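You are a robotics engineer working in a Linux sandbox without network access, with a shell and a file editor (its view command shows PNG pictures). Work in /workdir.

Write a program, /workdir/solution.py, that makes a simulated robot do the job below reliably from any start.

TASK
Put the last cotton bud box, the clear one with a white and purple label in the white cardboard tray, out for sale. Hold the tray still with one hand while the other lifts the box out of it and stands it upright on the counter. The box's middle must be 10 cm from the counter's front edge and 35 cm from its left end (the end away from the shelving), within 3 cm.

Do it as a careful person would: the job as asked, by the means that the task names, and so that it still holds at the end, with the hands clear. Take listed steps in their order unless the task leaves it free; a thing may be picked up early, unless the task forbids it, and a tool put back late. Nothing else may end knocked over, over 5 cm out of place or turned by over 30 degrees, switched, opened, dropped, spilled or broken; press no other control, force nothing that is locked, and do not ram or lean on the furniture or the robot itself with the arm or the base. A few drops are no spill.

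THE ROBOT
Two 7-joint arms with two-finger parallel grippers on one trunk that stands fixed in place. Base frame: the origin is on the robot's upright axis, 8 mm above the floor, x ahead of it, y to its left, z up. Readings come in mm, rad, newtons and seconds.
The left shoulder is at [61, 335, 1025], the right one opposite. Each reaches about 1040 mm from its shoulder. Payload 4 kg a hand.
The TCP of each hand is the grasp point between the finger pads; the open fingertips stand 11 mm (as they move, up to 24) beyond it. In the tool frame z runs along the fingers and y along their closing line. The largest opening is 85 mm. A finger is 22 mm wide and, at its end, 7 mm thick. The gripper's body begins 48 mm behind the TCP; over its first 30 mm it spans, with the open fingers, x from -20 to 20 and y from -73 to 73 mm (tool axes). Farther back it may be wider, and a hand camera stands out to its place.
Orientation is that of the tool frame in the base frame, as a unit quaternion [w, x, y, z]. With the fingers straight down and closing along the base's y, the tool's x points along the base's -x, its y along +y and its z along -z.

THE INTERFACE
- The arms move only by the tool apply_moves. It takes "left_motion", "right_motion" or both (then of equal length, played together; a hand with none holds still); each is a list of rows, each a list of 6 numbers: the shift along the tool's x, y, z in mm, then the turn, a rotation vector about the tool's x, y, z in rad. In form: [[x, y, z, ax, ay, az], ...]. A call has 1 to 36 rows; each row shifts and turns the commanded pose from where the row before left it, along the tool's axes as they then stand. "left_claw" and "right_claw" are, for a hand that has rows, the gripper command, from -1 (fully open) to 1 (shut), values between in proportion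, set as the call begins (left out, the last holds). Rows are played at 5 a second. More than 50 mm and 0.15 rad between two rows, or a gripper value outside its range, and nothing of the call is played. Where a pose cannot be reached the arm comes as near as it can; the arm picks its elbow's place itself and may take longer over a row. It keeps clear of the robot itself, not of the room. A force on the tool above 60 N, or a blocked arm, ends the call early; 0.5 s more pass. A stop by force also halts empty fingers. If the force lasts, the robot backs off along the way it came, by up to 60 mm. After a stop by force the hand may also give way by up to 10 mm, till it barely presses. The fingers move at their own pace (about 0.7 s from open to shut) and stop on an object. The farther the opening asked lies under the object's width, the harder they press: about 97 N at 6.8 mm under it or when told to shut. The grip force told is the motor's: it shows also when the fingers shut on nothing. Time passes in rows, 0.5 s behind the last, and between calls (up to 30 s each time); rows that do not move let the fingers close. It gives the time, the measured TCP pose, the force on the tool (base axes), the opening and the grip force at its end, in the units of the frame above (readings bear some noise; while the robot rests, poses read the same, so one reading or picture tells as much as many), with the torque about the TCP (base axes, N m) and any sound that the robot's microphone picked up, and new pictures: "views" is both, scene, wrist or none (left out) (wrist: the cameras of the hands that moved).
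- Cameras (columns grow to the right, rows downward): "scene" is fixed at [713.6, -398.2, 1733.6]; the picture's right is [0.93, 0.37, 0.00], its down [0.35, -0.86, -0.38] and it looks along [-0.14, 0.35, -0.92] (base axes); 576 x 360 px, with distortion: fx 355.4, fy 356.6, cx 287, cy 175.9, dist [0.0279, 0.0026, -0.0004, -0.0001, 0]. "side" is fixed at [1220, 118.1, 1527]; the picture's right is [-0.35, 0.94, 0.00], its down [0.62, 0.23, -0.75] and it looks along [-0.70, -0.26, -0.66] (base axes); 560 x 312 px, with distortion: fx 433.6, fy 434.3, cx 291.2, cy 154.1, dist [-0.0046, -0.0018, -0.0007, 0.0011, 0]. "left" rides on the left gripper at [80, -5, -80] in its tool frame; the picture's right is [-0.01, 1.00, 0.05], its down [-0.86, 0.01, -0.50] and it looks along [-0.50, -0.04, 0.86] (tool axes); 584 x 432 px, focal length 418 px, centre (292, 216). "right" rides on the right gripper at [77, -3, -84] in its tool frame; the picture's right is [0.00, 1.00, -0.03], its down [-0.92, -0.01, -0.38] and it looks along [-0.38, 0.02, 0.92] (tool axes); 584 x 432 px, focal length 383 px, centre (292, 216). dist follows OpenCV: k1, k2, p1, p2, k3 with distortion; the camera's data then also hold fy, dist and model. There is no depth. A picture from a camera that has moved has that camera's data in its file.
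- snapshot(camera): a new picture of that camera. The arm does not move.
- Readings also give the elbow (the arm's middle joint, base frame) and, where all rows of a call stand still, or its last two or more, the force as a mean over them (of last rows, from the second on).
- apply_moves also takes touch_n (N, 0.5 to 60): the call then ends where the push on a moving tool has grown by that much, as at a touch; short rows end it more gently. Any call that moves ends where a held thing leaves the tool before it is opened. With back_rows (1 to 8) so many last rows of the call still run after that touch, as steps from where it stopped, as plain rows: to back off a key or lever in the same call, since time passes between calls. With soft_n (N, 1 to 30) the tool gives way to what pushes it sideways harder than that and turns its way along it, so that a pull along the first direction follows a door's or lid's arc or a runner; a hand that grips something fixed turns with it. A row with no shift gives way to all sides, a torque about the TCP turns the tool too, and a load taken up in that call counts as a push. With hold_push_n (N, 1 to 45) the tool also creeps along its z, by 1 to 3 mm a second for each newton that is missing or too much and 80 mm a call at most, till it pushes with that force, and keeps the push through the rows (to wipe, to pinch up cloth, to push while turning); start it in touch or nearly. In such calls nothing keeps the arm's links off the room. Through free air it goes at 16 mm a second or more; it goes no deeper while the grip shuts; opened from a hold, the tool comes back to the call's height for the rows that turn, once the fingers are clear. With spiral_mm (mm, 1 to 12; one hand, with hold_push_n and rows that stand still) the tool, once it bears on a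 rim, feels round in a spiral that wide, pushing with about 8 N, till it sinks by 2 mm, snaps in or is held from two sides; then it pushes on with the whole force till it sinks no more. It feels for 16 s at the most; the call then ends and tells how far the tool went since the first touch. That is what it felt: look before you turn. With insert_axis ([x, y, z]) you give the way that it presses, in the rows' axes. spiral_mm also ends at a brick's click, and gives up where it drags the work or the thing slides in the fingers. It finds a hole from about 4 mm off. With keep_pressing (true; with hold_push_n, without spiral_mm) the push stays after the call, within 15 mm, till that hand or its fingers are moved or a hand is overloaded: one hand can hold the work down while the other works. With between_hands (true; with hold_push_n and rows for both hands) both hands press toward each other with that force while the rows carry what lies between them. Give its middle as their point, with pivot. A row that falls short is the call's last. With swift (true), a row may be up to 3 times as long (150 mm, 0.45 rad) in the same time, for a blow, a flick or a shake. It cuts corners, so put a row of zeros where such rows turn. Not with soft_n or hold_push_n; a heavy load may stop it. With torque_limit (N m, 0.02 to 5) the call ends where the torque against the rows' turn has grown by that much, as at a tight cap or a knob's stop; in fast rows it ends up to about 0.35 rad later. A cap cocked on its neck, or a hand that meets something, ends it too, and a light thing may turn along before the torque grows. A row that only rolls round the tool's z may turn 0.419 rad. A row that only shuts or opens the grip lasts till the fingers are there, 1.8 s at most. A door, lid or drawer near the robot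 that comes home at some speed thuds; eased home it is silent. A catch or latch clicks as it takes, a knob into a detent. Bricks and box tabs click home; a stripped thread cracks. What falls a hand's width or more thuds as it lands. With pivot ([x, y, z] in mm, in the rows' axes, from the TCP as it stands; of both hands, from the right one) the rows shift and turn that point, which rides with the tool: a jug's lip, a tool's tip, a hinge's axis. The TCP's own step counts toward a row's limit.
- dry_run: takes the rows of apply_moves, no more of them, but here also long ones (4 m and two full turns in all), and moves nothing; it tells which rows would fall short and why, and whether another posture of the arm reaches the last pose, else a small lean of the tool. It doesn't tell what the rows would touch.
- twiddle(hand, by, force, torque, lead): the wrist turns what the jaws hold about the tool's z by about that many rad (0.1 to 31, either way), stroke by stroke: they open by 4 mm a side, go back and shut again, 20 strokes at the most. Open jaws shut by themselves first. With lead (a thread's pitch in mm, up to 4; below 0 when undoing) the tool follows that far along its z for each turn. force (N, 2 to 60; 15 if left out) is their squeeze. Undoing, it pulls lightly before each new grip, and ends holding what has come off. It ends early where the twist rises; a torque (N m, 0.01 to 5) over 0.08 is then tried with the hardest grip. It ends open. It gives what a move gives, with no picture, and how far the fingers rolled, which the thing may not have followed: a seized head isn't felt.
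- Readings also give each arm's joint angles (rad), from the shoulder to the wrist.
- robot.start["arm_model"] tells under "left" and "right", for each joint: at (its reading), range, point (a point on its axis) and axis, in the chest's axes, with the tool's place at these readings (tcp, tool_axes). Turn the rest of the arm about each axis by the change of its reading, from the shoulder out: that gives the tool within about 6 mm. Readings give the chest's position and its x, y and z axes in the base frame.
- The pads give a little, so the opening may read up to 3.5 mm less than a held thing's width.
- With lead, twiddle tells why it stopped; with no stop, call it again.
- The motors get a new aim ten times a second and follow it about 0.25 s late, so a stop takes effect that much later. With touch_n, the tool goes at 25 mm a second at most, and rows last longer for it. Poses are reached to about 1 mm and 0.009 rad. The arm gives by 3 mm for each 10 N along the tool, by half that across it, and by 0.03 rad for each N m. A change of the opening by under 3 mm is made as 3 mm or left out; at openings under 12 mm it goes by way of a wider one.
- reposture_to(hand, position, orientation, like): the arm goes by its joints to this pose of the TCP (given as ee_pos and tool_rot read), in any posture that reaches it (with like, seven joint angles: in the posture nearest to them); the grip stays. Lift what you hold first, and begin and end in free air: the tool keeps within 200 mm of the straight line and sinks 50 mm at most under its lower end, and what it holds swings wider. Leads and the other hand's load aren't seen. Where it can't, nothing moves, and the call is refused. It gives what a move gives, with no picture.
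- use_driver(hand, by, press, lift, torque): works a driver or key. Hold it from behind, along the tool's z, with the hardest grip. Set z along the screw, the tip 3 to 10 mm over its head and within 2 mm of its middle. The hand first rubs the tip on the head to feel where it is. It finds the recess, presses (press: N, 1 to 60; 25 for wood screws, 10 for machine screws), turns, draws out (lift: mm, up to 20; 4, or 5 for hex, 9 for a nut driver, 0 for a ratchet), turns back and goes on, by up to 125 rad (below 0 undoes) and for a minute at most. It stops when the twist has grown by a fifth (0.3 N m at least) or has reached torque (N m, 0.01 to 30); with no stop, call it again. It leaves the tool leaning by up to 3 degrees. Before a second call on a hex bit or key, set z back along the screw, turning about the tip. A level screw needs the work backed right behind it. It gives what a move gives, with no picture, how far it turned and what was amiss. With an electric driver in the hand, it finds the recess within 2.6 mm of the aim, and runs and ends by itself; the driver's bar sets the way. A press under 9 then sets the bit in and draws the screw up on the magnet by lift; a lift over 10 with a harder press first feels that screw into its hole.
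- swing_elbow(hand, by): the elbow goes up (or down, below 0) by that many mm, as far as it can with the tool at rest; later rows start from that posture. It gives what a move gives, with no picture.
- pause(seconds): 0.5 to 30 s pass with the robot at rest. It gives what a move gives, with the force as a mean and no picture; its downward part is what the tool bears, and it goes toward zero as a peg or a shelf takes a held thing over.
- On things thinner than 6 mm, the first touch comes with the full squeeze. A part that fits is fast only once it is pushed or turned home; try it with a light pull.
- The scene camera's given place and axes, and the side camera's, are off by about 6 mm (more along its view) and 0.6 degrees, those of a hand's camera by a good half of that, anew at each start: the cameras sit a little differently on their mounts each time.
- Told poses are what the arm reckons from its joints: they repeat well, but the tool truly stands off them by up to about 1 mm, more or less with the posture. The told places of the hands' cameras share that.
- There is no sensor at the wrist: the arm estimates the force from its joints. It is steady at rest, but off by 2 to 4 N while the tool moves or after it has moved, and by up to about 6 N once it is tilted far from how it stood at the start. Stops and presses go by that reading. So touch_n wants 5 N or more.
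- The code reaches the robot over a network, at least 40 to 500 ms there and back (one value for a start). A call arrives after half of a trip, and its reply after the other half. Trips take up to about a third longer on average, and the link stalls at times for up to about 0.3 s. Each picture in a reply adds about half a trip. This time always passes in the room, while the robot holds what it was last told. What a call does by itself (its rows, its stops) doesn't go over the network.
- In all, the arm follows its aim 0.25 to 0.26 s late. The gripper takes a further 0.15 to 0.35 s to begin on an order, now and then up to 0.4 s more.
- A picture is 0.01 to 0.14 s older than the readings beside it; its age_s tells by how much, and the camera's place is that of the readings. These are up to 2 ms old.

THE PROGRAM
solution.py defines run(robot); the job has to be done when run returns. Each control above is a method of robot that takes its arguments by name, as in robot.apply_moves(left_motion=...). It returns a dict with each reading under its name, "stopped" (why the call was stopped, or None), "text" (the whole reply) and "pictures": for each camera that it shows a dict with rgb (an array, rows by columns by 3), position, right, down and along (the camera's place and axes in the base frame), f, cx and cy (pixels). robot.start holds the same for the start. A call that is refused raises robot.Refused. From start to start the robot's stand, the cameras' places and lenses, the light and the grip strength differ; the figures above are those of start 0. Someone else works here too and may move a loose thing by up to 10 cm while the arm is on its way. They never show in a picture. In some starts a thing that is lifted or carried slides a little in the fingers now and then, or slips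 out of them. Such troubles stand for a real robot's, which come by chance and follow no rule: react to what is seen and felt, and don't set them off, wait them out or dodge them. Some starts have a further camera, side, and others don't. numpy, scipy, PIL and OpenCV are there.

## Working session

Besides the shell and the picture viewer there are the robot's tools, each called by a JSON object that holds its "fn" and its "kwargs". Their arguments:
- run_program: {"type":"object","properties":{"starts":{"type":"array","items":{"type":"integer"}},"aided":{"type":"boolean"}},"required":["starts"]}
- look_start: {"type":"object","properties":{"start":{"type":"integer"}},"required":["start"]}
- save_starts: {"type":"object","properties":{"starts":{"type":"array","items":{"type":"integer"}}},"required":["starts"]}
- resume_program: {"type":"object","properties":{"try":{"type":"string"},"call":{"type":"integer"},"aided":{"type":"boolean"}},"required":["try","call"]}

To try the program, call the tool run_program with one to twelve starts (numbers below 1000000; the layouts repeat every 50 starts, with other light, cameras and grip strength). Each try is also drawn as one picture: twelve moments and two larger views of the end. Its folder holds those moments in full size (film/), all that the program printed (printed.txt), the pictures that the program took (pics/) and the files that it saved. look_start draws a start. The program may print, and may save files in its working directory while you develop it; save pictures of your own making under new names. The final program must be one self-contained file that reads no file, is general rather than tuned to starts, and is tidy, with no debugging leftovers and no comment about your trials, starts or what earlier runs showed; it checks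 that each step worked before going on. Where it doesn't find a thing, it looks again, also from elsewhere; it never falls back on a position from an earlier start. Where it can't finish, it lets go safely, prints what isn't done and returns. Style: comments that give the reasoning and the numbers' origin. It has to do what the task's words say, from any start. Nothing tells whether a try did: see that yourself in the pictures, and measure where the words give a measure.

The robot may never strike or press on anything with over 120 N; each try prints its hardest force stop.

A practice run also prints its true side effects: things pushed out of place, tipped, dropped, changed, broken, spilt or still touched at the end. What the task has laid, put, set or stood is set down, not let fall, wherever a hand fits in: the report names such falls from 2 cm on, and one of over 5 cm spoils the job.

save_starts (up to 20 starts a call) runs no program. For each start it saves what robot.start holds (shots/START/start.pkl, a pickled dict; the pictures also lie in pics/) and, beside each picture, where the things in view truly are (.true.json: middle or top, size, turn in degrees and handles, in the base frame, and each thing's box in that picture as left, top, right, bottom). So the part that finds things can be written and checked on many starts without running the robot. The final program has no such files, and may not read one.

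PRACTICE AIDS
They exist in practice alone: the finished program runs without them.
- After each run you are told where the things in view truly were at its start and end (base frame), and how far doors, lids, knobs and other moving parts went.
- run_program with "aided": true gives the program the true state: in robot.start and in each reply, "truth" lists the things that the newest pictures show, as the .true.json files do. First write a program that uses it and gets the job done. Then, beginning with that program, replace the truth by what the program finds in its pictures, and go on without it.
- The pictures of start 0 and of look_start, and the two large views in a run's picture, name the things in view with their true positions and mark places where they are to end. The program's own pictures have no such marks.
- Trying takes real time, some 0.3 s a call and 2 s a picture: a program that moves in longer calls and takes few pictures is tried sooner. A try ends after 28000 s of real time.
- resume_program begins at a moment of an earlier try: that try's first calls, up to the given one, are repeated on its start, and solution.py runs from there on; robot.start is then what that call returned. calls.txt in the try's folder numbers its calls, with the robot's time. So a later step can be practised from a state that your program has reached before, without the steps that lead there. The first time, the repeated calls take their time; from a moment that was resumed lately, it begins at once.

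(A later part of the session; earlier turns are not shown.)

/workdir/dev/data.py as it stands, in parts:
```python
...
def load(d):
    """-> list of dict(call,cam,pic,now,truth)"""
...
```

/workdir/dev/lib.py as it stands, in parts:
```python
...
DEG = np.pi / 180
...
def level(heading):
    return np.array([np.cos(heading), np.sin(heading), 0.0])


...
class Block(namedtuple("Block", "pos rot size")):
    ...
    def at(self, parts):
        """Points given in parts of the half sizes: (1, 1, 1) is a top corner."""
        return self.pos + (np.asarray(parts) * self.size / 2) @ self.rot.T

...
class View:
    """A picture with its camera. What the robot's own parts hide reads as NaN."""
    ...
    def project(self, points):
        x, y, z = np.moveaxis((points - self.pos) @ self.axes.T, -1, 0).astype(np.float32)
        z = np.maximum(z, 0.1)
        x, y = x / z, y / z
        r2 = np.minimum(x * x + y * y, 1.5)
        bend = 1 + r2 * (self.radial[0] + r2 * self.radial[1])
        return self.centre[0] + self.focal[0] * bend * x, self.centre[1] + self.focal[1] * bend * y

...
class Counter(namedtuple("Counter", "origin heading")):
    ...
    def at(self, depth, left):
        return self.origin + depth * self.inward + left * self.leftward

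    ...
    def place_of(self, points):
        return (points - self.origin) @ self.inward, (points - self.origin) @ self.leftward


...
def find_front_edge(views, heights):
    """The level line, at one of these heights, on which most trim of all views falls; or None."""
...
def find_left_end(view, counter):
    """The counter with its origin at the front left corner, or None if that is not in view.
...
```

```bash
cd /workdir; cat dev/p_motion.py; cat dev/p_job.py
```

```text
# -------------------------------------------------------------------------------- motion

class Body:
    """The robot's controls in terms of poses, with its latest readings."""

    def __init__(self, robot):
        self.robot = robot
        self.now = robot.start
        self.arms = {hand: Arm(hand, robot.start) for hand in HANDS}

    def pose(self, hand):
        w, x, y, z = self.now[hand + "_tool_rot"]
        return Pose(np.array(self.now[hand + "_ee_pos"], float),
                    Rotation.from_quat([x, y, z, w]).as_matrix())

    def opening(self, hand):
        return self.now[hand + "_grip_width"]

    def squeeze(self, hand):
        return self.now[hand + "_gripper_force"]

    def balls(self, hand):
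        return self.arms[hand].balls(self.pose(hand), self.opening(hand),
                                     np.array(self.now[hand + "_elbow"]))

    def is_at(self, hand, pose):
        here = self.pose(hand)
        return norm(here.pos - pose.pos) < 5 and norm(turn_between(here.rot, pose.rot)) < 0.05

    def move(self, routes, step=35.0, **options):
        """Lead hands through their lists of poses, by `step` mm a row at most (5 rows a second).

        Tells whether they all arrived without a stop."""
        legs = {}
        for hand, route in routes.items():
            stops = [self.pose(hand), *route]
            # A row may turn 0.15 rad to 50 mm of shift; slow rows turn slowly too.
            rows = [max(norm(b.pos - a.pos) / step,
                        norm(turn_between(a.rot, b.rot)) / min(0.13, step / 150), 1e-6)
                    for a, b in zip(stops, stops[1:])]
            legs[hand] = stops, np.concatenate([[0], np.cumsum(rows)])
        count = int(np.ceil(max(marks[-1] for _, marks in legs.values())))
        motions = {}
        for hand, (stops, marks) in legs.items():
            places = np.interp(np.linspace(0, marks[-1], count + 1), marks, np.arange(len(stops)))
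            poses = [between(stops[int(p)], stops[int(np.ceil(p))], p % 1) for p in places]
            motions[hand + "_motion"] = [
                [*((b.pos - a.pos) @ a.rot).tolist(), *turn_between(a.rot, b.rot).tolist()]
                for a, b in zip(poses, poses[1:])]
        for first in range(0, count, 36):
            part = {name: rows[first:first + 36] for name, rows in motions.items()}
            self.now = self.robot.apply_moves(**part, **options)
            if self.now["stopped"]:
                return False
        return all(self.is_at(hand, route[-1]) for hand, route in routes.items())

    def set_jaws(self, hand, opening):
        claw = float(np.clip(1 - 2 * opening / FULL_OPENING, -1, 1))
        self.now = self.robot.apply_moves(**{hand + "_motion": [[0.0] * 6] * 2,
                                             hand + "_claw": claw})

    def travel(self, hand, target, things=()):
        """Take an empty hand to a pose, round the other arm and the given blocks if need be."""
        arm, start, other = self.arms[hand], self.pose(hand), self.balls(OTHER[hand])

        def room(pose):
            balls = arm.balls(pose, self.opening(hand))
            return min([gap(balls, other)] + [thing.gap(balls) for thing in things])

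        least = min(12, room(start) - 2, room(target) - 2)
        route = [target]
        if any(room(between(start, target, part)) < least for part in np.linspace(0, 1, 15)):
            found = detour(arm, start, target, lambda pose, _: crowding(room(pose), least, 40))
            if not found:
                return False
            route = found[1]
        return self.move({hand: route})

    def reposture(self, hand, pose):
        """Go to a pose with the elbow up and out and the wrist's joints in mid range."""
        x, y, z, w = Rotation.from_matrix(pose.rot).as_quat().tolist()
        try:
            self.now = self.robot.reposture_to(hand=hand, position=pose.pos.tolist(),
                                               orientation=[w, x, y, z],
                                               like=[-0.2, 0.6, -0.5, 1.5, 0.0, 0.7, 0.2])
        except self.robot.Refused:
            return False
        return self.is_at(hand, pose)

    def lower_elbow(self, hand):
        """Lay the arm flat, so that the other can pass over it."""
        by = self.arms[hand].elbow(self.pose(hand), 80 * DEG)[2] - self.now[hand + "_elbow"][2]
        if by < -25:
            try:
                self.now = self.robot.swing_elbow(hand=hand, by=float(by))
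            except self.robot.Refused:
                pass  # ways are planned round the elbow as it is read


# ------------------------------------------------------------------------------- the job

def alike(a, b, within):
    """Two sightings of a thing agree: its ends are in the same places."""
    twist = abs(wrap(a.heading - b.heading, np.pi))
    return norm(a.pos - b.pos) + twist * a.size[0] / 2 < within


class Job:
    def __init__(self, robot):
        self.robot = robot
        self.body = Body(robot)
        self.offsets = {hand: np.zeros(3) for hand in HANDS}
        self.cameras = {}
        for hand in HANDS:
            picture, pose = robot.start["pictures"][hand], self.body.pose(hand)
            # Things are centred a little above the picture's middle, away from the fingers.
            ray = np.array(picture["along"]) - 0.1 * np.array(picture["down"])
            self.cameras[hand] = (picture["position"] - pose.pos) @ pose.rot, ray @ pose.rot
        self.counter = self.clutter = self.tray = self.box = None
        self.holder = None  # the hand that has the tray's wall between its fingers

    @property
    def goal(self):
        return self.counter.at(FROM_FRONT, -FROM_LEFT_END)

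    @property
    def things(self):
        return [thing for thing in (self.tray, self.box) if thing is not None]

    # Looking.

    def shoot(self, camera):
        picture = self.robot.snapshot(camera=camera)["pictures"][camera]
        pose = self.body.pose(camera) if camera in HANDS else None
        return camera, picture, pose, np.vstack([self.body.balls(hand) for hand in HANDS])

    def develop(self, shot):
        camera, picture, pose, hiding = shot
        return View(picture, hiding, pose.rot @ self.offsets[camera] if pose else 0.0)

    def look(self, *cameras):
        return [self.develop(self.shoot(camera)) for camera in cameras]

    def look_pose(self, hand, target, distance, swerve=0.0, tilt=28):
        """A pose that aims a hand's camera at a point, as steeply as the reach allows."""
        arm, (eye, ray) = self.body.arms[hand], self.cameras[hand]
        for extra, tilt in product((0, 50, 100, 150, 200), range(tilt, 68, 4)):
            rot = aim(arm.bearing(target) + swerve, tilt * DEG)
            pose = Pose(target - rot @ (eye + (distance + extra) * ray), rot)
            if arm.stretch(pose) < WRIST_REACH:
                break
        return pose

    def rest_pose(self, hand):
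        """In front of the shoulder, short of the counter and well above it."""
        return Pose(np.array([540, 330 * SIDE[hand], self.counter.height + 240]), aim(0, 28 * DEG))

    def unfold(self, hand):
        """Turn the camera to the far side, where it looks down on what a tilted hand reaches for."""
        rest = self.rest_pose(hand)
        if not self.body.reposture(hand, rest):
            halfway = Pose(rest.pos, aim(-SIDE[hand] * 90 * DEG, 0))
            if not self.body.move({hand: [halfway, rest]}) and not self.body.reposture(hand, rest):
                raise Trouble(f"the {hand} arm does not get to its working posture")

    def survey_counter(self):
        """The front edge from the first pictures, then the left end from above it."""
        heights = np.arange(650, 960, 5.0)
        fixed = [name for name in self.robot.start["pictures"] if name not in HANDS]
        self.counter = (find_front_edge([View(p) for p in self.robot.start["pictures"].values()], heights)
                        or find_front_edge(self.look(*fixed, *HANDS), heights))
        if not self.counter:
            raise Trouble("the counter's front edge was not found")
        for hand in HANDS:
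            self.unfold(hand)
        for left in (430, 580, 280, 500, 730, 130):
            self.body.travel("left", self.look_pose("left", self.counter.at(90, left), 340))
            shot = self.shoot("left")
            if find_left_end(self.develop(shot), self.counter):
                return shot
        raise Trouble("the counter's left end was not found")

    def survey_tray(self):
        """Look down on the tray with the right hand; if it is not there, search along the edge."""
        fixed = [name for name in self.robot.start["pictures"] if name not in HANDS]
        for left in (None, None, -150, -350, 50, -550):
            place = (spot_tray(self.look(*fixed), self.counter) if left is None
                     else self.counter.at(130, left))
            if place is None:
                continue
            guess = standing(*place[:2], self.counter.height, 0, TRAY_SIZE)
            self.body.travel("right", self.look_pose("right", guess.pos, 310))
            shot = self.shoot("right")
            tray, score = find([self.develop(shot)], tray_cues, guess, 130, 12)
            _note("first tray", tray.pos, 100 * score)
            if score > 0.4:
                self.tray = tray
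                return shot
        raise Trouble("the tray was not found")

    def look_from_both_sides(self, target):
        """Both hands' pictures of a place, from far enough apart to give its height."""
        poses = {hand: self.look_pose(hand, target, 290, -SIDE[hand] * swerve, 48)
                 for hand, swerve in (("left", 0.3), ("right", 0.6))}
        for hand in sorted(HANDS, key=lambda hand: norm(self.body.pose(hand).pos - target)):
            self.body.travel(hand, poses[hand], self.things)
        return [self.shoot(hand) for hand in HANDS]

    def survey(self):
        """Measure the counter's corner, the tray and the box."""
        end_shot = self.survey_counter()
        for _ in range(3):
            shots = [self.survey_tray(), *self.look_from_both_sides(self.tray.pos)]
            for hand in HANDS:
                own = [shot[1] for shot in (end_shot, *shots) if shot[0] == hand]
                self.offsets[hand] = camera_offset([self.robot.start["pictures"][hand], *own],
                                                   self.body.pose(hand), self.body.opening(hand))
            views = [self.develop(shot) for shot in shots]
            self.tray, _ = measure(views, tray_cues, self.tray)
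            # A tray that was moved between the pictures does not fit them all.
            fit = min(agreement([view], tray_cues(2.5), *(f[None] for f in self.tray))[0] for view in views)
            _note("tray", self.tray.pos, self.tray.size, 100 * fit)
            if fit > 0.3:
                break
        else:
            raise Trouble("the pictures of the tray do not agree")
        end_view = self.develop(end_shot)
        edge = find_front_edge([end_view, *views], [self.tray.foot])
        self.counter = edge and find_left_end(end_view, edge)
        if not self.counter:
            raise Trouble("the counter's corner was not found")
        _note("corner", self.counter.origin, self.counter.heading / DEG, "goal", self.goal)
        size = BOX_SIZE * self.tray.size[0] / TRAY_SIZE[0]
        box, score = find(views, lid_cues, standing(*self.tray.pos[:2], self.tray.foot + CARD, 0, size), 60, 4)
        self.box, fine = measure(views, lid_cues, box)
        height = self.box.top - self.tray.foot - CARD
        self.box = standing(*self.box.pos[:2], self.box.top - height, self.box.heading, [*self.box.size[:2], height])
        _note("box", self.box.pos, self.box.size, 100 * score, 100 * fine)
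        self.clutter = Clutter(self.counter)
        self.clutter.update([end_view, *views, *self.look("scene")], self.things)

    def sight_box(self, views, reach):
        """Update the place of the box if the views show it upright near where it was."""
        box, score = follow(views, lid_cues, self.box, 1.5)
        if score < 0.3:
            box, score = max((box, score), find(views, lid_cues, self.box, reach, 2), key=lambda fit: fit[1])
        _note("sight box", box.pos, box.heading / DEG, 100 * score)
        if score > 0.22:
            self.box = box
        return score > 0.22

    def sight_tray(self, views, reach):
        tray, score = follow(views, tray_cues, self.tray)
        if score < 0.35:
            tray, score = max((tray, score), find(views, tray_cues, self.tray, reach), key=lambda fit: fit[1])
        _note("sight tray", tray.pos, tray.heading / DEG, 100 * score)
        if score > 0.25:
            self.tray = tray
        return score > 0.25

    def unmoved(self):
        """Look again with both hands: are the tray and the box still where they were?"""
        before, views = self.things, self.look(*HANDS)
        return (self.sight_tray(views, 130) and self.sight_box(views, 130)
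                and all(alike(a, b, 6) for a, b in zip(before, self.things)))

    def find_again(self):
        """With both hands free, find the tray and the box anew."""
        views = [self.develop(shot) for shot in self.look_from_both_sides(self.tray.pos)]
        if not self.sight_tray(views, 150):
            raise Trouble("the tray was lost from sight")
        if norm(self.box.pos - self.tray.pos) > 90:
            views = [self.develop(shot) for shot in self.look_from_both_sides(self.box.pos)]
        if not self.sight_box(views, 170):
            raise Trouble("the box was lost from sight")
        self.clutter.update(views + self.look("scene"), self.things)

    # Holding the tray.

    def take_hold(self, plan):
        """Bring both hands over their places and pinch the tray's wall."""
        body, holder = self.body, OTHER[plan.lifter]
        if plan.hold is None:
            body.travel(holder, self.rest_pose(holder), self.things)
            return body.travel(plan.lifter, shifted(plan.grasp.pose, HOVER * UP), self.things)
        # The goal lies to the left, so a right hand with the box has to pass over the left arm.
        crossing = holder == "left"
        if crossing:
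            body.lower_elbow(holder)
        body.set_jaws(holder, STRADDLE)
        if not body.travel(holder, shifted(plan.hold, (HOVER + 15) * UP), self.things):
            return False
        if crossing:
            body.lower_elbow(holder)
        if not body.travel(plan.lifter, shifted(plan.grasp.pose, HOVER * UP), self.things):
            return False
        planned = self.tray
        if not self.unmoved():
            return False
        self.holder = holder
        if not body.move({holder: [shifted(plan.hold, self.tray.pos - planned.pos)]}, 5, touch_n=8):
            return False
        if not self.unmoved():
            return False
        # Asked for 1.5 mm, empty jaws come to rest without force, and card stops them short.
        body.set_jaws(holder, 1.5)
        return 2 < body.opening(holder) < 8 and body.squeeze(holder) > 10

    def let_go_of_tray(self):
        if self.holder:
            hand, self.holder = self.holder, None
            self.body.set_jaws(hand, STRADDLE)
            pose = self.body.pose(hand)
            # Up just off the wall and then back, since the other arm may be overhead.
            back = 30 * UP - 90 * level(heading_of(pose.rot[:, 2]))
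            self.body.move({hand: [shifted(pose, 28 * UP), shifted(pose, back)]}, 14)

    def stand_back(self):
        """Let go of the tray and raise both hands clear of everything."""
        self.let_go_of_tray()
        body, clear = self.body, self.counter.height + 150
        for hand in sorted(HANDS, key=lambda hand: -body.arms[hand].wrist(body.pose(hand))[2]):
            pose = body.pose(hand)
            rise = clear - pose.pos[2]
            if rise > 0:
                inward = level(body.arms[hand].bearing(pose.pos))
                body.move({hand: [shifted(pose, rise * (UP - 0.3 * inward))]}, 25)
        waiting = [hand for hand in HANDS if not body.travel(hand, self.rest_pose(hand), self.things)]
        for hand in waiting:
            body.travel(hand, self.rest_pose(hand), self.things)
        for hand in HANDS:
            if body.opening(hand) < FULL_OPENING - 3:
                body.set_jaws(hand, FULL_OPENING)

    # Moving the box.

    def has_box(self, hand):
        return self.body.squeeze(hand) > 8 and abs(self.body.opening(hand) - self.box.size[1]) < 4

    def release(self, hand):
        """Open the jaws and rise off the box."""
        self.body.set_jaws(hand, FULL_OPENING)
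        pose = self.body.pose(hand)
        rise = max(self.counter.height + CARD + self.box.size[2] + HOVER - pose.pos[2], 0)
        inward = level(self.body.arms[hand].bearing(pose.pos))
        self.body.move({hand: [shifted(pose, rise * (UP - 0.1 * inward))]}, 17)

    def grip(self, hand, grasp):
        """Go down round the box and close on it. Tells whether the pads lie flat on its sides."""
        body = self.body
        if not body.move({hand: [shifted(grasp.pose, 35 * UP), grasp.pose]}, 5, touch_n=8):
            self.release(hand)
            return False
        # 5.5 mm under the width is about two thirds of the full squeeze.
        body.set_jaws(hand, self.box.size[1] - 5.5)
        if self.has_box(hand) and body.opening(hand) < self.box.size[1] + 2.5:
            return True
        if grasp.skew and body.squeeze(hand) > 8:
            # The box is wedged askew: turn it where it stands, to be gripped squarely next.
            swivel = turn((grasp.skew + np.sign(grasp.skew) * 8 * DEG) * UP)
            body.move({hand: [Pose(grasp.pose.pos, swivel @ grasp.pose.rot)]}, 10)
            self.box = self.box.carried(grasp.pose, body.pose(hand))
        self.release(hand)
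        return False

    def box_in_hand(self, hand):
        """See how the box sits in the fingers: it can only have slid and pitched between them."""
        views, box = self.look(hand), self.box
        for spread, loose in ((2.5, 4.0), (1.2, 1.5)):
            box, score = settle(views, lid_cues(spread), box, (loose, 0.7, loose),
                                (0.01, 0.025 * loose, 0.015), rounds=12, count=160)
        _note("in hand", box.pos, box.lean / DEG, 100 * score)
        if score > 0.15:
            self.box = box

    def carry(self, hand, route, step, **options):
        """Move with the box. Tells whether the hand arrived and still has it."""
        start = self.body.pose(hand)
        arrived = self.body.move({hand: route}, step, **options)
        self.box = self.box.carried(start, self.body.pose(hand))
        return arrived and self.has_box(hand)

    def route_to_goal(self, hand, grasp):
        found = carry_route(self.body.arms[hand], grasp, self.box, self.goal, self.tray,
                            self.clutter, self.body.balls(OTHER[hand]))
        _note("route", found and found[0])
        return found[1] if found and found[0] < 200 else None

    def set_down(self, hand):
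        """Lower the box slowly until what is under it bears it. Tells whether it was felt to land."""
        for _ in range(3):
            # The aim is 8 mm low: 2 mm for the arm's give and the rest for the heights' error.
            drop = self.box.foot - self.counter.height + 8
            self.carry(hand, [shifted(self.body.pose(hand), -drop * UP)], 2, touch_n=6)
            if not self.has_box(hand):
                return False
            if self.box.foot < self.counter.height + CARD + 2:
                return True
            self.box_in_hand(hand)
            if self.box.foot < self.counter.height + CARD + 2:
                return True
        return False

    def move_box(self, hand, grasp):
        """From over the box: grip, lift out, carry and set down. Tells whether all that went through."""
        body, planned = self.body, self.box
        route = self.route_to_goal(hand, grasp.pose)
        if not self.grip(hand, grasp):
            return False
        self.box = self.box._replace(rot=turn(grasp.skew * self.box.rot[:, 2]) @ self.box.rot)
        foot = planned.carried(grasp.pose, route[0]).foot if route else self.tray.top + OVER_RIM
        going = self.carry(hand, [levelled(body.pose(hand), self.box, self.box.pos, foot)], 10)
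        if going:
            self.box_in_hand(hand)
            if self.box.foot < foot - 4:
                going = self.carry(hand, [levelled(body.pose(hand), self.box, self.box.pos, foot)], 10)
                route = going and self.route_to_goal(hand, body.pose(hand))
        if going and not (route and self.carry(hand, route[1:], 20)) and self.has_box(hand):
            # There is no way past the holding arm. The box is out, so that arm can leave.
            self.let_go_of_tray()
            body.travel(OTHER[hand], self.rest_pose(OTHER[hand]), self.things)
            route = self.has_box(hand) and self.route_to_goal(hand, body.pose(hand))
            going = route and self.carry(hand, route, 20)
        if going and self.has_box(hand):
            self.box_in_hand(hand)
            if self.box.lean > 2.5 * DEG or norm((self.box.pos - self.goal)[:2]) > 5:
                self.carry(hand, [levelled(body.pose(hand), self.box, self.goal, self.goal[2] + 10)], 10)
        landed = self.has_box(hand) and self.set_down(hand)
        self.release(hand)
        foot = self.counter.height + CARD * (self.tray.distance(self.box.pos * (1, 1, 0) + self.tray.pos * UP) < 0)
        self.box = standing(*self.box.pos[:2], foot, self.box.heading, self.box.size)
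        return landed

    def next_grasp(self, hand):
        """The best grasp that is clear of the other arm, and like the hand's present pose."""
        arm, here, other = self.body.arms[hand], self.body.pose(hand), self.body.balls(OTHER[hand])

        def cost(grasp):
            room = min(gap(arm.balls(shifted(grasp.pose, z * UP), FULL_OPENING), other) for z in (0, HOVER))
            return grasp.cost + crowding(room, 4, 20) + 40 * norm(turn_between(here.rot, grasp.pose.rot))

        best = min(box_grasps(arm, self.box), key=cost, default=None)
        return best if best and cost(best) < 110 else None

    def in_place(self):
        """The box is within half the allowed 30 mm of the goal."""
        return norm((self.box.pos - self.goal)[:2]) < 15

    def work(self, hand):
        """With the tray held, go on until the box has been set down in its place or a new plan is needed.

        A box that slipped is picked up and set down again, even if it fell near the goal."""
        landed = False
        for _ in range(6):
            if not self.sight_box(self.look(hand), 90):
                return False
            if landed and self.in_place():
                return True
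            grasp = self.next_grasp(hand)
            if not grasp or (not self.holder and near_tray(self.box, self.tray)):
                return False
            above = shifted(grasp.pose, HOVER * UP)
            here = self.body.pose(hand)
            if norm(here.pos - above.pos) > 25 or norm(turn_between(here.rot, above.rot)) > 0.3:
                if not (self.body.travel(hand, above, self.things) and self.sight_box(self.look(hand), 90)):
                    return False
                grasp = self.next_grasp(hand) or grasp
            _note("grasp", hand, grasp.cost, grasp.skew / DEG, np.arccos(-grasp.pose.rot[2, 2]) / DEG)
            landed = self.move_box(hand, grasp)
        return False

    def do(self):
        self.survey()
        for _ in range(8):
            plan = choose_plan(self.body.arms, self.tray, self.box, self.goal, self.clutter)
            if not plan:
                raise Trouble("the hands cannot reach the box and the tray together")
            _note("plan", plan.lifter, plan.cost, plan.grasp.skew / DEG)
            placed = self.take_hold(plan) and self.work(plan.lifter)
            self.stand_back()
            if placed:
                depth, left = self.counter.place_of(self.box.pos)
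                print(f"The box stands {depth:.0f} mm from the front edge and {-left:.0f} mm from the left end.")
                return
            self.find_again()
        raise Trouble("the box could not be brought to its place")


def run(robot):
    job = Job(robot)
    try:
        job.do()
    except (Trouble, robot.Refused) as why:
        print(f"Not done: the box does not stand in its place, because {why}.")
```

```bash
cd /workdir; cat dev/t_log.py dev/rep.py dev/sheet.py dev/data.py dev/ev2.py; ls runs; ls runs/008*
```

```text
_run = run
class _Spy:
    def __init__(s, robot):
        s._r = robot; s.start = robot.start; s.Refused = robot.Refused; s.n = 0; s.rec = []
        s.f = open('log.txt', 'w'); s.last = {}
        s.keep('start', {}, robot.start)
    def keep(s, name, kw, r):
        import copy
        q = {k: v for k, v in r.items() if k != 'pictures'}
        q['pictures'] = {c: {**p, 'rgb': cv2.imencode('.png', np.ascontiguousarray(p['rgb']))[1]} for c, p in (r.get('pictures') or {}).items()}
        s.rec.append((name, kw, q))
        a = ' '.join(f'{k}={len(v) if k.endswith("motion") else (round(v,2) if isinstance(v,float) else v)}' for k, v in kw.items())
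        line = f"{s.n} t={r.get('time_s')} {name} {a}"
        for h in HANDS:
            if (h + '_motion' in kw or kw.get('hand') == h) and h + '_ee_pos' in r:
                line += f" | {h[0]} {r[h+'_ee_pos']} F{r[h+'_ft_force']} w{r[h+'_grip_width']} g{r[h+'_gripper_force']}"
        for l in r['text'].split('\n'):
            if l and not l.startswith(('left_', 'right_', 'chest', 'time_s', 'pictures','taken')) and 'joints allow' not in l: line += ' !! ' + l[:170]
        for t in r.get('truth') or []:
            if t['name'] in ('display tray', 'cotton bud box'):
                v = (t['centre'], t['yaw'], t['tilt'])
                if s.last.get(t['name']) != v: line += f" ## {t['name'][-4:]} {v}"
                s.last[t['name']] = v
        s.f.write(line + '\n'); s.f.flush()
    def __getattr__(s, name):
        def call(**kw):
            s.n += 1
            try: r = getattr(s._r, name)(**kw)
            except s._r.Refused as e:
                s.f.write(f'{s.n} {name} REFUSED {e}\n'); s.rec.append((name, kw, str(e))); raise
            s.keep(name, kw, r); return r
        return call
def run(robot):
    import pickle
    spy = _Spy(robot)
    globals()['_note'] = lambda *a: (spy.f.write('   > ' + ' '.join(str(np.round(x, 1)) if isinstance(x, (float, np.ndarray)) else str(x) for x in a) + '\n'), spy.f.flush())
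    try: _run(spy)
    finally: pickle.dump(spy.rec, open('rec.pkl', 'wb'))
import sys,glob,pickle,numpy as np,re
for d in sorted(glob.glob(f'runs/{sys.argv[1]}*')):
    try: r=pickle.load(open(d+'/rec.pkl','rb'))
    except Exception: print(d,'no rec');continue
    TH={}
    for n,k,q in r:
        if not isinstance(q,str):
            for t in q.get('truth') or []: TH[t['name']]=t
    L=open(d+'/log.txt').read();e=''
    if 'stocking counter' in TH:
        c=TH['stocking counter'];b=TH['cotton bud box'];a=np.radians(c['yaw']);u=np.array([np.cos(a),np.sin(a)]);v=np.array([-u[1],u[0]])
        rel=np.array(b['centre'][:2])-c['top'][:2];e=f"true {rel@v+c['size'][1]/2:.0f},{rel@u+c['size'][0]/2:.0f} tilt {b['tilt']}"
    print(d[5:],e,'|',' '.join(re.findall(r'> plan (.*)',L)),'| routes',' '.join(re.findall(r'> route (.*)',L)),'| grasps',L.count('> grasp'),'slips',L.count('left the tool'),'short',L.count('out of reach'),'ref',L.count('REFUSED'),'|',open(d+'/printed.txt').read().strip()[-110:].replace('The box stands ','').replace('mm from the front edge and','').replace('mm from the left end.',''))
import sys,cv2,numpy as np
d=sys.argv[1];ims=[]
for n in sys.argv[2:]:
    im=cv2.imread(f'{d}/pics/{n}.png');c=np.zeros((432,584,3),np.uint8);h,w=min(432,im.shape[0]),min(584,im.shape[1]);c[:h,:w]=im[:h,:w];cv2.putText(c,n,(5,20),0,.6,(0,255,255),2);ims.append(c)
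k=3 if len(ims)>4 else 2
ims+=[ims[0]*0]*(-len(ims)%k)
cv2.imwrite('dev/sheet.png',np.vstack([np.hstack(ims[j:j+k]) for j in range(0,len(ims),k)]))
import pickle,numpy as np,cv2
def load(d):
    """-> list of dict(call,cam,pic,now,truth)"""
    r=pickle.load(open(d+'/rec.pkl','rb'));out=[];TH={};now=None
    for i,(n,k,q) in enumerate(r):
        if isinstance(q,str): continue
        if 'left_ee_pos' in q: now=q
        for t in q.get('truth') or []: TH[t['name']]=t
        for c,p in q['pictures'].items():
            out.append(dict(call=i,cam=c,pic={**p,'rgb':cv2.imdecode(p['rgb'],1)},now=now,truth=dict(TH)))
    return out,r
import sys,glob,time,json,pickle;sys.path.insert(0,'dev')
import lib;from lib import *
np.set_printoptions(precision=0,suppress=True,linewidth=200)
N=[];lib._note=lambda *a:N.append(a)
for i in sorted(int(x.split('/')[1]) for x in glob.glob('shots/*')):
    th={}
    for f in glob.glob(f'shots/{i}/pics/*.true.json'):
        for t in json.load(open(f))['things']: th[t['name']]=t
    if 'stocking counter' not in th: continue
    d=pickle.load(open(f'shots/{i}/start.pkl','rb'));c=th['stocking counter'];t0=time.time()
    V={k:View(p) for k,p in d['pictures'].items() if k!='side'}
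    C=find_front_edge(V.values(),np.arange(650,950,5.))
    T=spot_tray([V['scene']],C)
    print(i,'dz',C.height-c['top'][2],'d',round(C.place_of(np.array(c['top']))[0]-c['size'][1]/2),'a',round(C.heading/DEG-90-c['yaw'],1),None if T is None else T.pos-th['display tray']['centre'],N[-1][2],end=' | ' if i%2==0 else '\n')
print(time.time()-t0)
002_start1
004_start0
005_start0
006_start0
006_start12
006_start6
006_start8
007_start1
007_start10
007_start12
007_start2
007_start3
007_start4
007_start5
007_start6
008_start10
008_start12
008_start2
runs/008_start10:
calls.txt
film
film.png
log.txt
pics
printed.txt
rec.pkl
solution.py

runs/008_start12:
calls.txt
film
film.png
log.txt
pics
printed.txt
rec.pkl
solution.py

runs/008_start2:
calls.txt
film
film.png
log.txt
pics
printed.txt
rec.pkl
solution.py
```

```bash
cd /workdir; cat runs/008_start2/log.txt | cut -c1-250; ls runs/008_start2/pics | grep png; python - <<'E'
import sys;sys.path.insert(0,'dev')
from data import load
o,r=load('runs/008_start2')
for k,v in o[-1]['truth'].items(): print(v)
E
```

```text
0 t=0.0 start  ## tray ([733.0, -238.0, 837.0], -14.0, 0) ##  box ([733.0, -238.0, 862.0], -104.0, 0)
1 t=8.3 reposture_to hand=left position=[540.0, 330.0, 1080.0] orientation=[0.0, 0.9702957262759965, 0.0, 0.24192189559966773] like=[-0.2, 0.6, -0.5, 1.5, 0.0, 0.7, 0.2] | l [539.7, 329.8, 1080.0] F[2.0, -1.7, 1.7] w85.1 g0.0
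2 t=16.5 reposture_to hand=right position=[540.0, -330.0, 1080.0] orientation=[0.0, 0.9702957262759965, 0.0, 0.24192189559966773] like=[-0.2, 0.6, -0.5, 1.5, 0.0, 0.7, 0.2] | r [540.0, -330.1, 1079.9] F[0.7, -1.6, -0.6] w85.1 g0.1
3 t=18.1 apply_moves left_motion=4 | l [632.2, 422.2, 1065.7] F[0.7, -1.2, 0.6] w85.1 g0.1
4 t=None snapshot camera=left
   > end 229.7 231.7 215.7 3.9
5 t=20.7 apply_moves left_motion=4 | l [643.9, 552.0, 1067.1] F[0.9, -0.5, 1.5] w85.1 g0.0
6 t=None snapshot camera=left
7 t=24.0 apply_moves left_motion=8 | l [623.3, 294.6, 1067.2] F[1.7, -0.8, 0.7] w85.1 g0.1
8 t=None snapshot camera=left
   > end 153.8 155.8 169.8 3.2
9 t=26.3 apply_moves left_motion=6 | l [638.1, 483.0, 1065.5] F[0.2, -1.4, 0.5] w85.1 g0.1
10 t=None snapshot camera=left
   > end 244.9 246.9 232.9 15.7
11 t=29.3 apply_moves left_motion=6 | l [660.4, 683.4, 1066.6] F[1.2, -1.1, 1.3] w85.1 g0.1
12 t=None snapshot camera=left
13 t=34.1 apply_moves left_motion=15 | l [618.8, 166.0, 1064.6] F[1.3, -1.7, 0.6] w85.1 g0.0
14 t=None snapshot camera=left
   > end 88.9 90.9 90.9 2.8
000_left.png
000_right.png
000_scene.png
000_side.png
006_left.png
008_left.png
011_left.png
013_left.png
016_left.png
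018_left.png
{'name': 'display tray', 'centre': [733.0, -238.0, 837.0], 'size': [130.0, 194.0, 36.0], 'yaw': -14.0, 'tilt': 0, 'foot_top_z': [819.0, 855.0]}
{'name': 'cotton bud box', 'centre': [733.0, -238.0, 862.0], 'size': [109.0, 44.0, 77.0], 'yaw': -104.0, 'tilt': 0, 'foot_top_z': [824.0, 901.0]}
{'name': 'stocking counter', 'top': [972.0, -293.0, 819.0], 'size': [1380.0, 745.0], 'yaw': -95.0}
{'name': 'face cream carton', 'centre': [947.0, 349.0, 876.0], 'size': [83.0, 45.0, 112.0], 'yaw': -85.0, 'tilt': 0, 'foot_top_z': [819.0, 932.0]}
{'name': 'counter scale tare button', 'centre': [935.0, 134.0, 839.0], 'handles': [[935.0, 134.0, 841.0]], 'moves': 'slides', 'axis': [0.0, 0.0, -1.0], 'now': -0.0, 'shut_open': [0.0, 2.0]}
{'name': 'labeller hundreds dial', 'centre': [924.0, 40.0, 868.0], 'handles': [[924.0, 40.0, 869.0]], 'moves': 'turns', 'axis': [0.0, 0.0, -1.0], 'pivot': [924.0, 40.0, 860.0], 'now': 30.0, 'shut_open': [0.0, 270.0]}
{'name': 'labeller tens dial', 'centre': [942.0, 3.0, 868.0], 'handles': [[942.0, 3.0, 869.0]], 'moves': 'turns', 'axis': [0.0, 0.0, -1.0], 'pivot': [942.0, 3.0, 860.0], 'now': 60.0, 'shut_open': [0.0, 270.0]}
{'name': 'labeller units dial', 'centre': [960.0, -33.0, 868.0], 'handles': [[960.0, -33.0, 869.0]], 'moves': 'turns', 'axis': [0.0, 0.0, -1.0], 'pivot': [960.0, -33.0, 860.0], 'now': 0.0, 'shut_open': [0.0, 270.0]}
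{'name': 'price labeller', 'centre': [977.0, -47.0, 840.0], 'size': [244.0, 119.0, 41.0], 'yaw': -64.0, 'tilt': 0, 'foot_top_z': [819.0, 860.0]}
```

```bash
cd /workdir; python dev/sheet.py runs/008_start2 000_scene 006_left 008_left 011_left 013_left 018_left
```

```text
(no output)
```

View /workdir/dev/sheet.png

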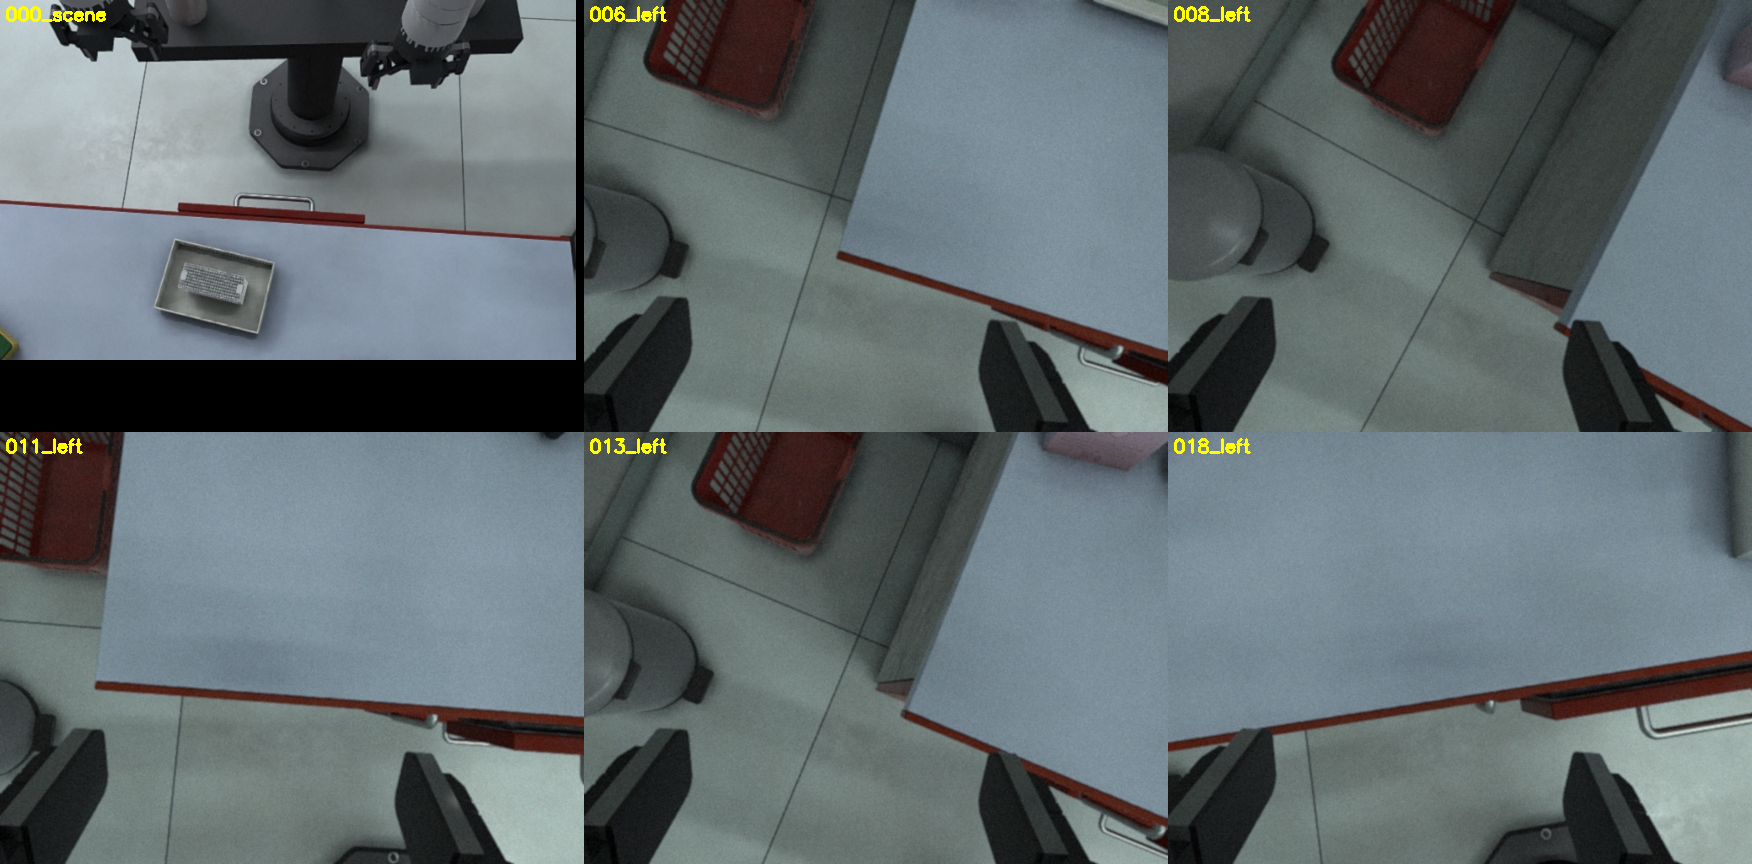

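```bash
cd /workdir; cat > dev/ev3.py <<'E'
import sys;sys.path.insert(0,'dev')
from data import load
import lib;from lib import *
np.set_printoptions(precision=1,suppress=True,linewidth=200)
lib._note=lambda *a:print('  >',*a)
ims=[]
for d in ('008_start2','008_start10','008_start12'):
    o,r=load('runs/'+d)
    c=o[-1]['truth']['stocking counter'];a=c['yaw']*DEG;u=level(a);v=level(a+np.pi/2)
    corner=np.array(c['top'])-u*c['size'][0]/2-v*c['size'][1]/2
    print(d,c,corner)
    s=[x for x in o if x['call']==4][0];V=View(s['pic'])
    C=find_front_edge([View(x['pic']) for x in o if x['call']==0],np.arange(650,960,5.))
    C2=find_front_edge([V],[C.height]);print('rough',C,'own',C2, None if C2 is None else C.place_of(C2.at(0,300)))
    C3=find_front_edge([V],[corner[2]]);print(C3 and find_left_end(V,C3))
    im=s['pic']['rgb'][...,::-1].copy();U,W=V.project(corner[None]);x,y=int(U[0]),int(W[0])
    im=cv2.resize(im[y-60:y+60,x-60:x+60],None,fx=5,fy=5,interpolation=cv2.INTER_CUBIC)
    for q in (corner+200*u,corner+200*v):
        a,b=V.project(q[None]);cv2.line(im,(int((U[0]-x+60.5)*5),int((W[0]-y+60.5)*5)),(int((a[0]-x+60.5)*5),int((b[0]-y+60.5)*5)),(0,255,0),1)
    ims.append(im)
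cv2.imwrite('dev/sheet.png',np.hstack(ims))
E
python dev/ev3.py
```

```text
008_start2 {'name': 'stocking counter', 'top': [972.0, -293.0, 819.0], 'size': [1380.0, 745.0], 'yaw': -95.0} [661.1 426.8 819. ]
rough Counter(origin=array([605.2,   0. , 840. ]), heading=np.float64(-0.0788890100680936)) own Counter(origin=array([623.2,   0. , 840. ]), heading=np.float64(-0.0880501346108537)) (np.float64(20.75949318547014), np.float64(301.411251414764))
  > end 438.39808128864667 440.39808128864667 442.39808128864667 74.88315673101515
Counter(origin=array([661.9, 440.6, 819. ]), heading=np.float64(-0.0890903087224435))
008_start10 {'name': 'stocking counter', 'top': [1026.0, -168.0, 821.0], 'size': [1375.0, 742.0], 'yaw': -89.0} [643.1 512.9 821. ]
rough Counter(origin=array([650.9,   0. , 815. ]), heading=np.float64(0.01382514253321573)) own Counter(origin=array([647.3,   0. , 815. ]), heading=np.float64(0.010953431328717653)) (np.float64(-2.695525117999657), np.float64(300.04794267301867))
  > end 524.3399382240812 526.3399382240812 524.3399382240812 69.85931396484375
Counter(origin=array([642.8, 524.3, 821. ]), heading=np.float64(0.009221524568309094))
008_start12 {'name': 'stocking counter', 'top': [1044.0, -97.0, 792.0], 'size': [1362.0, 736.0], 'yaw': -83.0} [595.7 534.1 792. ]
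rough Counter(origin=array([657.3,   0. , 795. ]), heading=np.float64(0.11920329971504434)) own Counter(origin=array([660.6,   0. , 795. ]), heading=np.float64(0.12226990817579982)) (np.float64(2.421723225450026), np.float64(299.59834968233673))
  > end 551.4449217603025 553.4449217603025 553.4449217603025 86.38765244256884
Counter(origin=array([592.9, 549.3, 792. ]), heading=np.float64(0.12173737369247653))
```

View /workdir/dev/sheet.png

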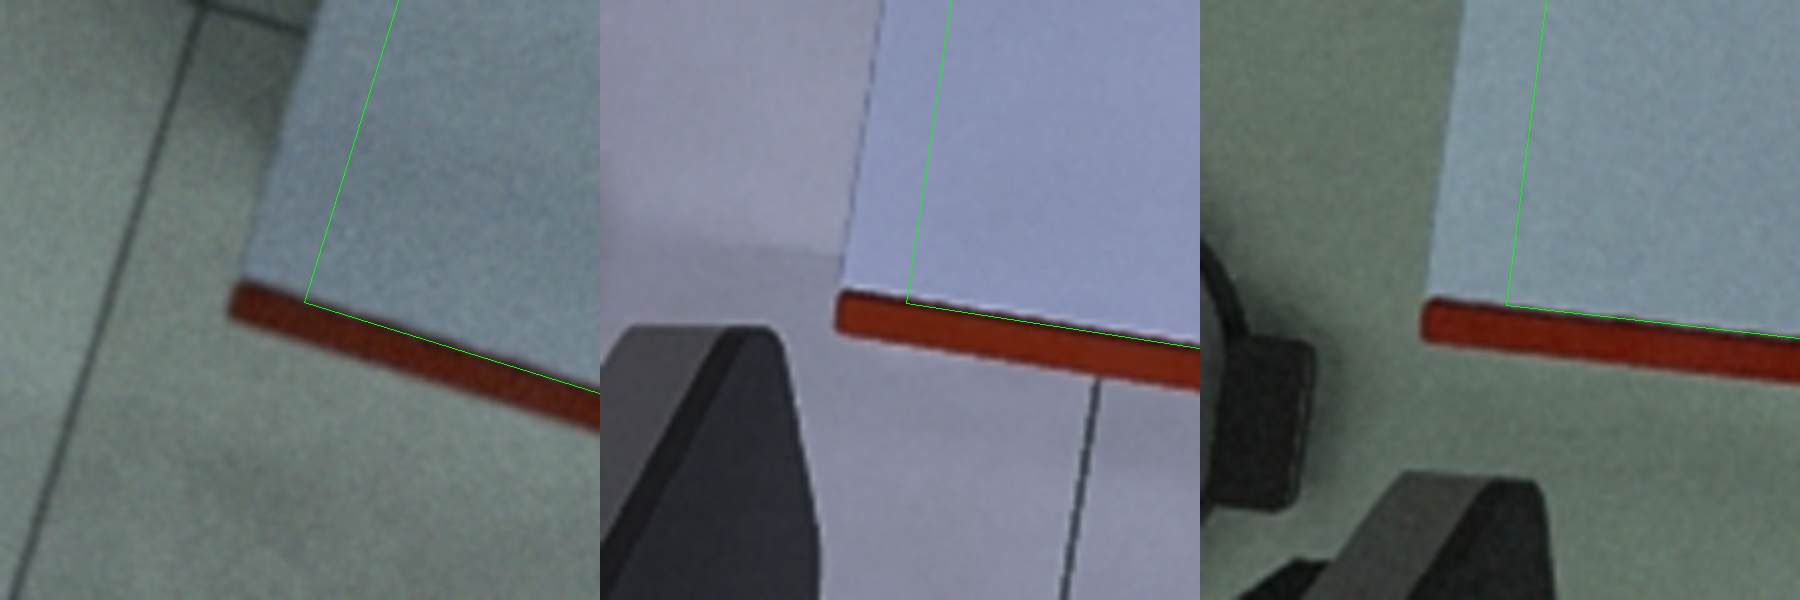

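View /workdir/runs/008_start12/film.png

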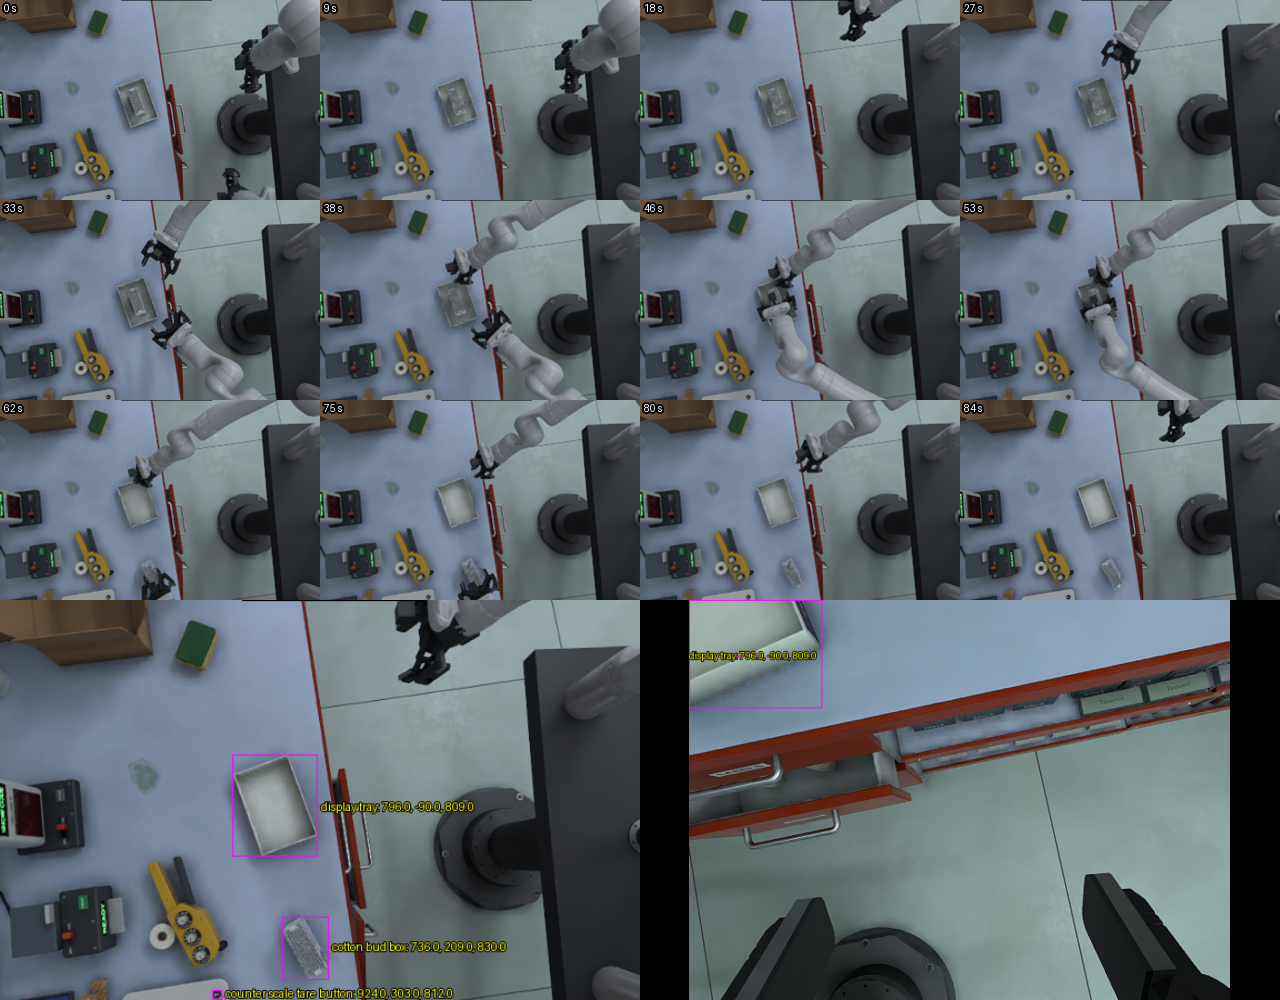

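```bash
cd /workdir; grep -n "" runs/008_start10/log.txt | sed -n '48,90p' | cut -c1-220; ls runs/008_start10/pics | grep png | tr '\n' ' '; grep -ho " g[0-9.]*" runs/00[5678]*/log.txt | tr -d ' g' | sort -n | tail -3
```

```text
48:30 t=68.6 apply_moves right_motion=4 | r [771.1, -145.7, 952.8] F[0.1, -1.8, -0.8] w85.0 g0.0
49:31 t=None snapshot camera=right
50:   > sight box [ 776.8 -144.5  863.9] 74.9 57.1
51:   > grasp right 4.0 0.0 29.8
52:   > route 7.2
53:32 t=72.8 apply_moves right_motion=13 touch_n=8 | r [776.3, -144.7, 891.7] F[1.2, -1.0, -0.9] w85.0 g0.0
54:33 t=75.1 apply_moves right_motion=2 right_claw=0.09 | r [776.4, -144.7, 892.2] F[1.3, -1.0, -0.7] w43.8 g17.7 ##  box ([776.0, -145.0, 864.0], -105.0, 0)
55:34 t=77.0 apply_moves right_motion=5 | r [776.0, -144.0, 933.5] F[1.6, -2.0, -1.6] w43.8 g17.5 ##  box ([776.0, -144.0, 906.0], -105.0, 0)
56:35 t=None snapshot camera=right ##  box ([776.0, -145.0, 906.0], -105.0, 0)
57:   > in hand [ 775.9 -144.5  906.3] 0.6 42.2
58:36 t=83.4 apply_moves right_motion=22 | r [749.1, 174.5, 906.9] F[0.9, -1.6, 0.4] w44.1 g15.6 ## tray ([766.0, -141.0, 840.0], 18.0, 0) ##  box ([751.0, 175.0, 860.0], -135.0, 0)
59:37 t=None snapshot camera=right
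60:   > in hand [745.7 171.7 870.1] 10.4 29.8
61:38 t=85.6 apply_moves right_motion=3 | r [747.2, 171.5, 909.5] F[1.0, -1.7, 2.1] w43.8 g14.9 ##  box ([752.0, 176.0, 864.0], -136.0, 4)
62:39 t=87.9 apply_moves right_motion=11 touch_n=6 | r [747.2, 172.4, 904.4] F[0.4, -0.5, -1.1] w43.8 g14.8 !! stopped in row 7 (right hand): the force on the tool changed by as much as was asked; the commanded pose now 
63:40 t=None snapshot camera=right
64:   > in hand [749.6 175.3 862.2] 0.3 32.5
65:41 t=90.4 apply_moves right_motion=2 right_claw=-1.0 | r [747.0, 171.9, 904.1] F[2.2, -0.3, -2.0] w85.0 g0.1 ##  box ([750.0, 175.0, 860.0], -136.0, 0)
66:42 t=92.0 apply_moves right_motion=3 | r [742.2, 168.9, 952.2] F[-0.2, -3.2, -2.0] w85.0 g0.0
67:43 t=None snapshot camera=right
68:   > sight box [749.8 175.4 859.8] 44.4 49.0
69:44 t=94.3 apply_moves left_motion=2 left_claw=0.34 | l [715.2, -57.6, 859.3] F[-1.9, -0.2, -1.4] w28.0 g0.1 ## tray ([766.0, -141.0, 839.0], 18.0, 0)
70:45 t=97.0 apply_moves left_motion=9 | l [629.8, -85.0, 888.7] F[-1.9, 0.8, -2.6] w28.0 g0.0
71:46 t=98.2 apply_moves right_motion=1 | r [737.8, 165.7, 971.9] F[1.3, -1.8, -0.7] w85.0 g0.0
72:47 t=99.9 apply_moves left_motion=4 | l [610.2, -70.1, 972.0] F[-0.8, 1.2, -3.0] w28.0 g0.0
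73:48 t=104.6 apply_moves left_motion=17 | l [538.9, 330.4, 1061.1] F[0.2, -0.6, -1.2] w28.0 g0.0
74:49 t=108.7 apply_moves right_motion=16 | r [542.7, -330.8, 1063.5] F[-0.2, 1.7, -0.8] w85.0 g0.2
75:50 t=110.7 apply_moves left_motion=2 left_claw=-1.0 | l [538.7, 329.7, 1061.2] F[-1.1, -1.6, -1.0] w84.7 g0.1
000_left.png 000_right.png 000_scene.png 000_side.png 006_left.png 007_scene.png 008_side.png 010_right.png 014_left.png 015_right.png 016_scene.png 024_left.png 025_right.png 028_left.png 029_right.png 031_right.png 039_right.png 044_right.png 047_right.png 050_right.png 054_right.png 89.2
89.3
91.2
```

```bash
cd /workdir; python dev/sheet.py runs/008_start10 039_right 044_right 047_right 050_right
```

```text
(no output)
```

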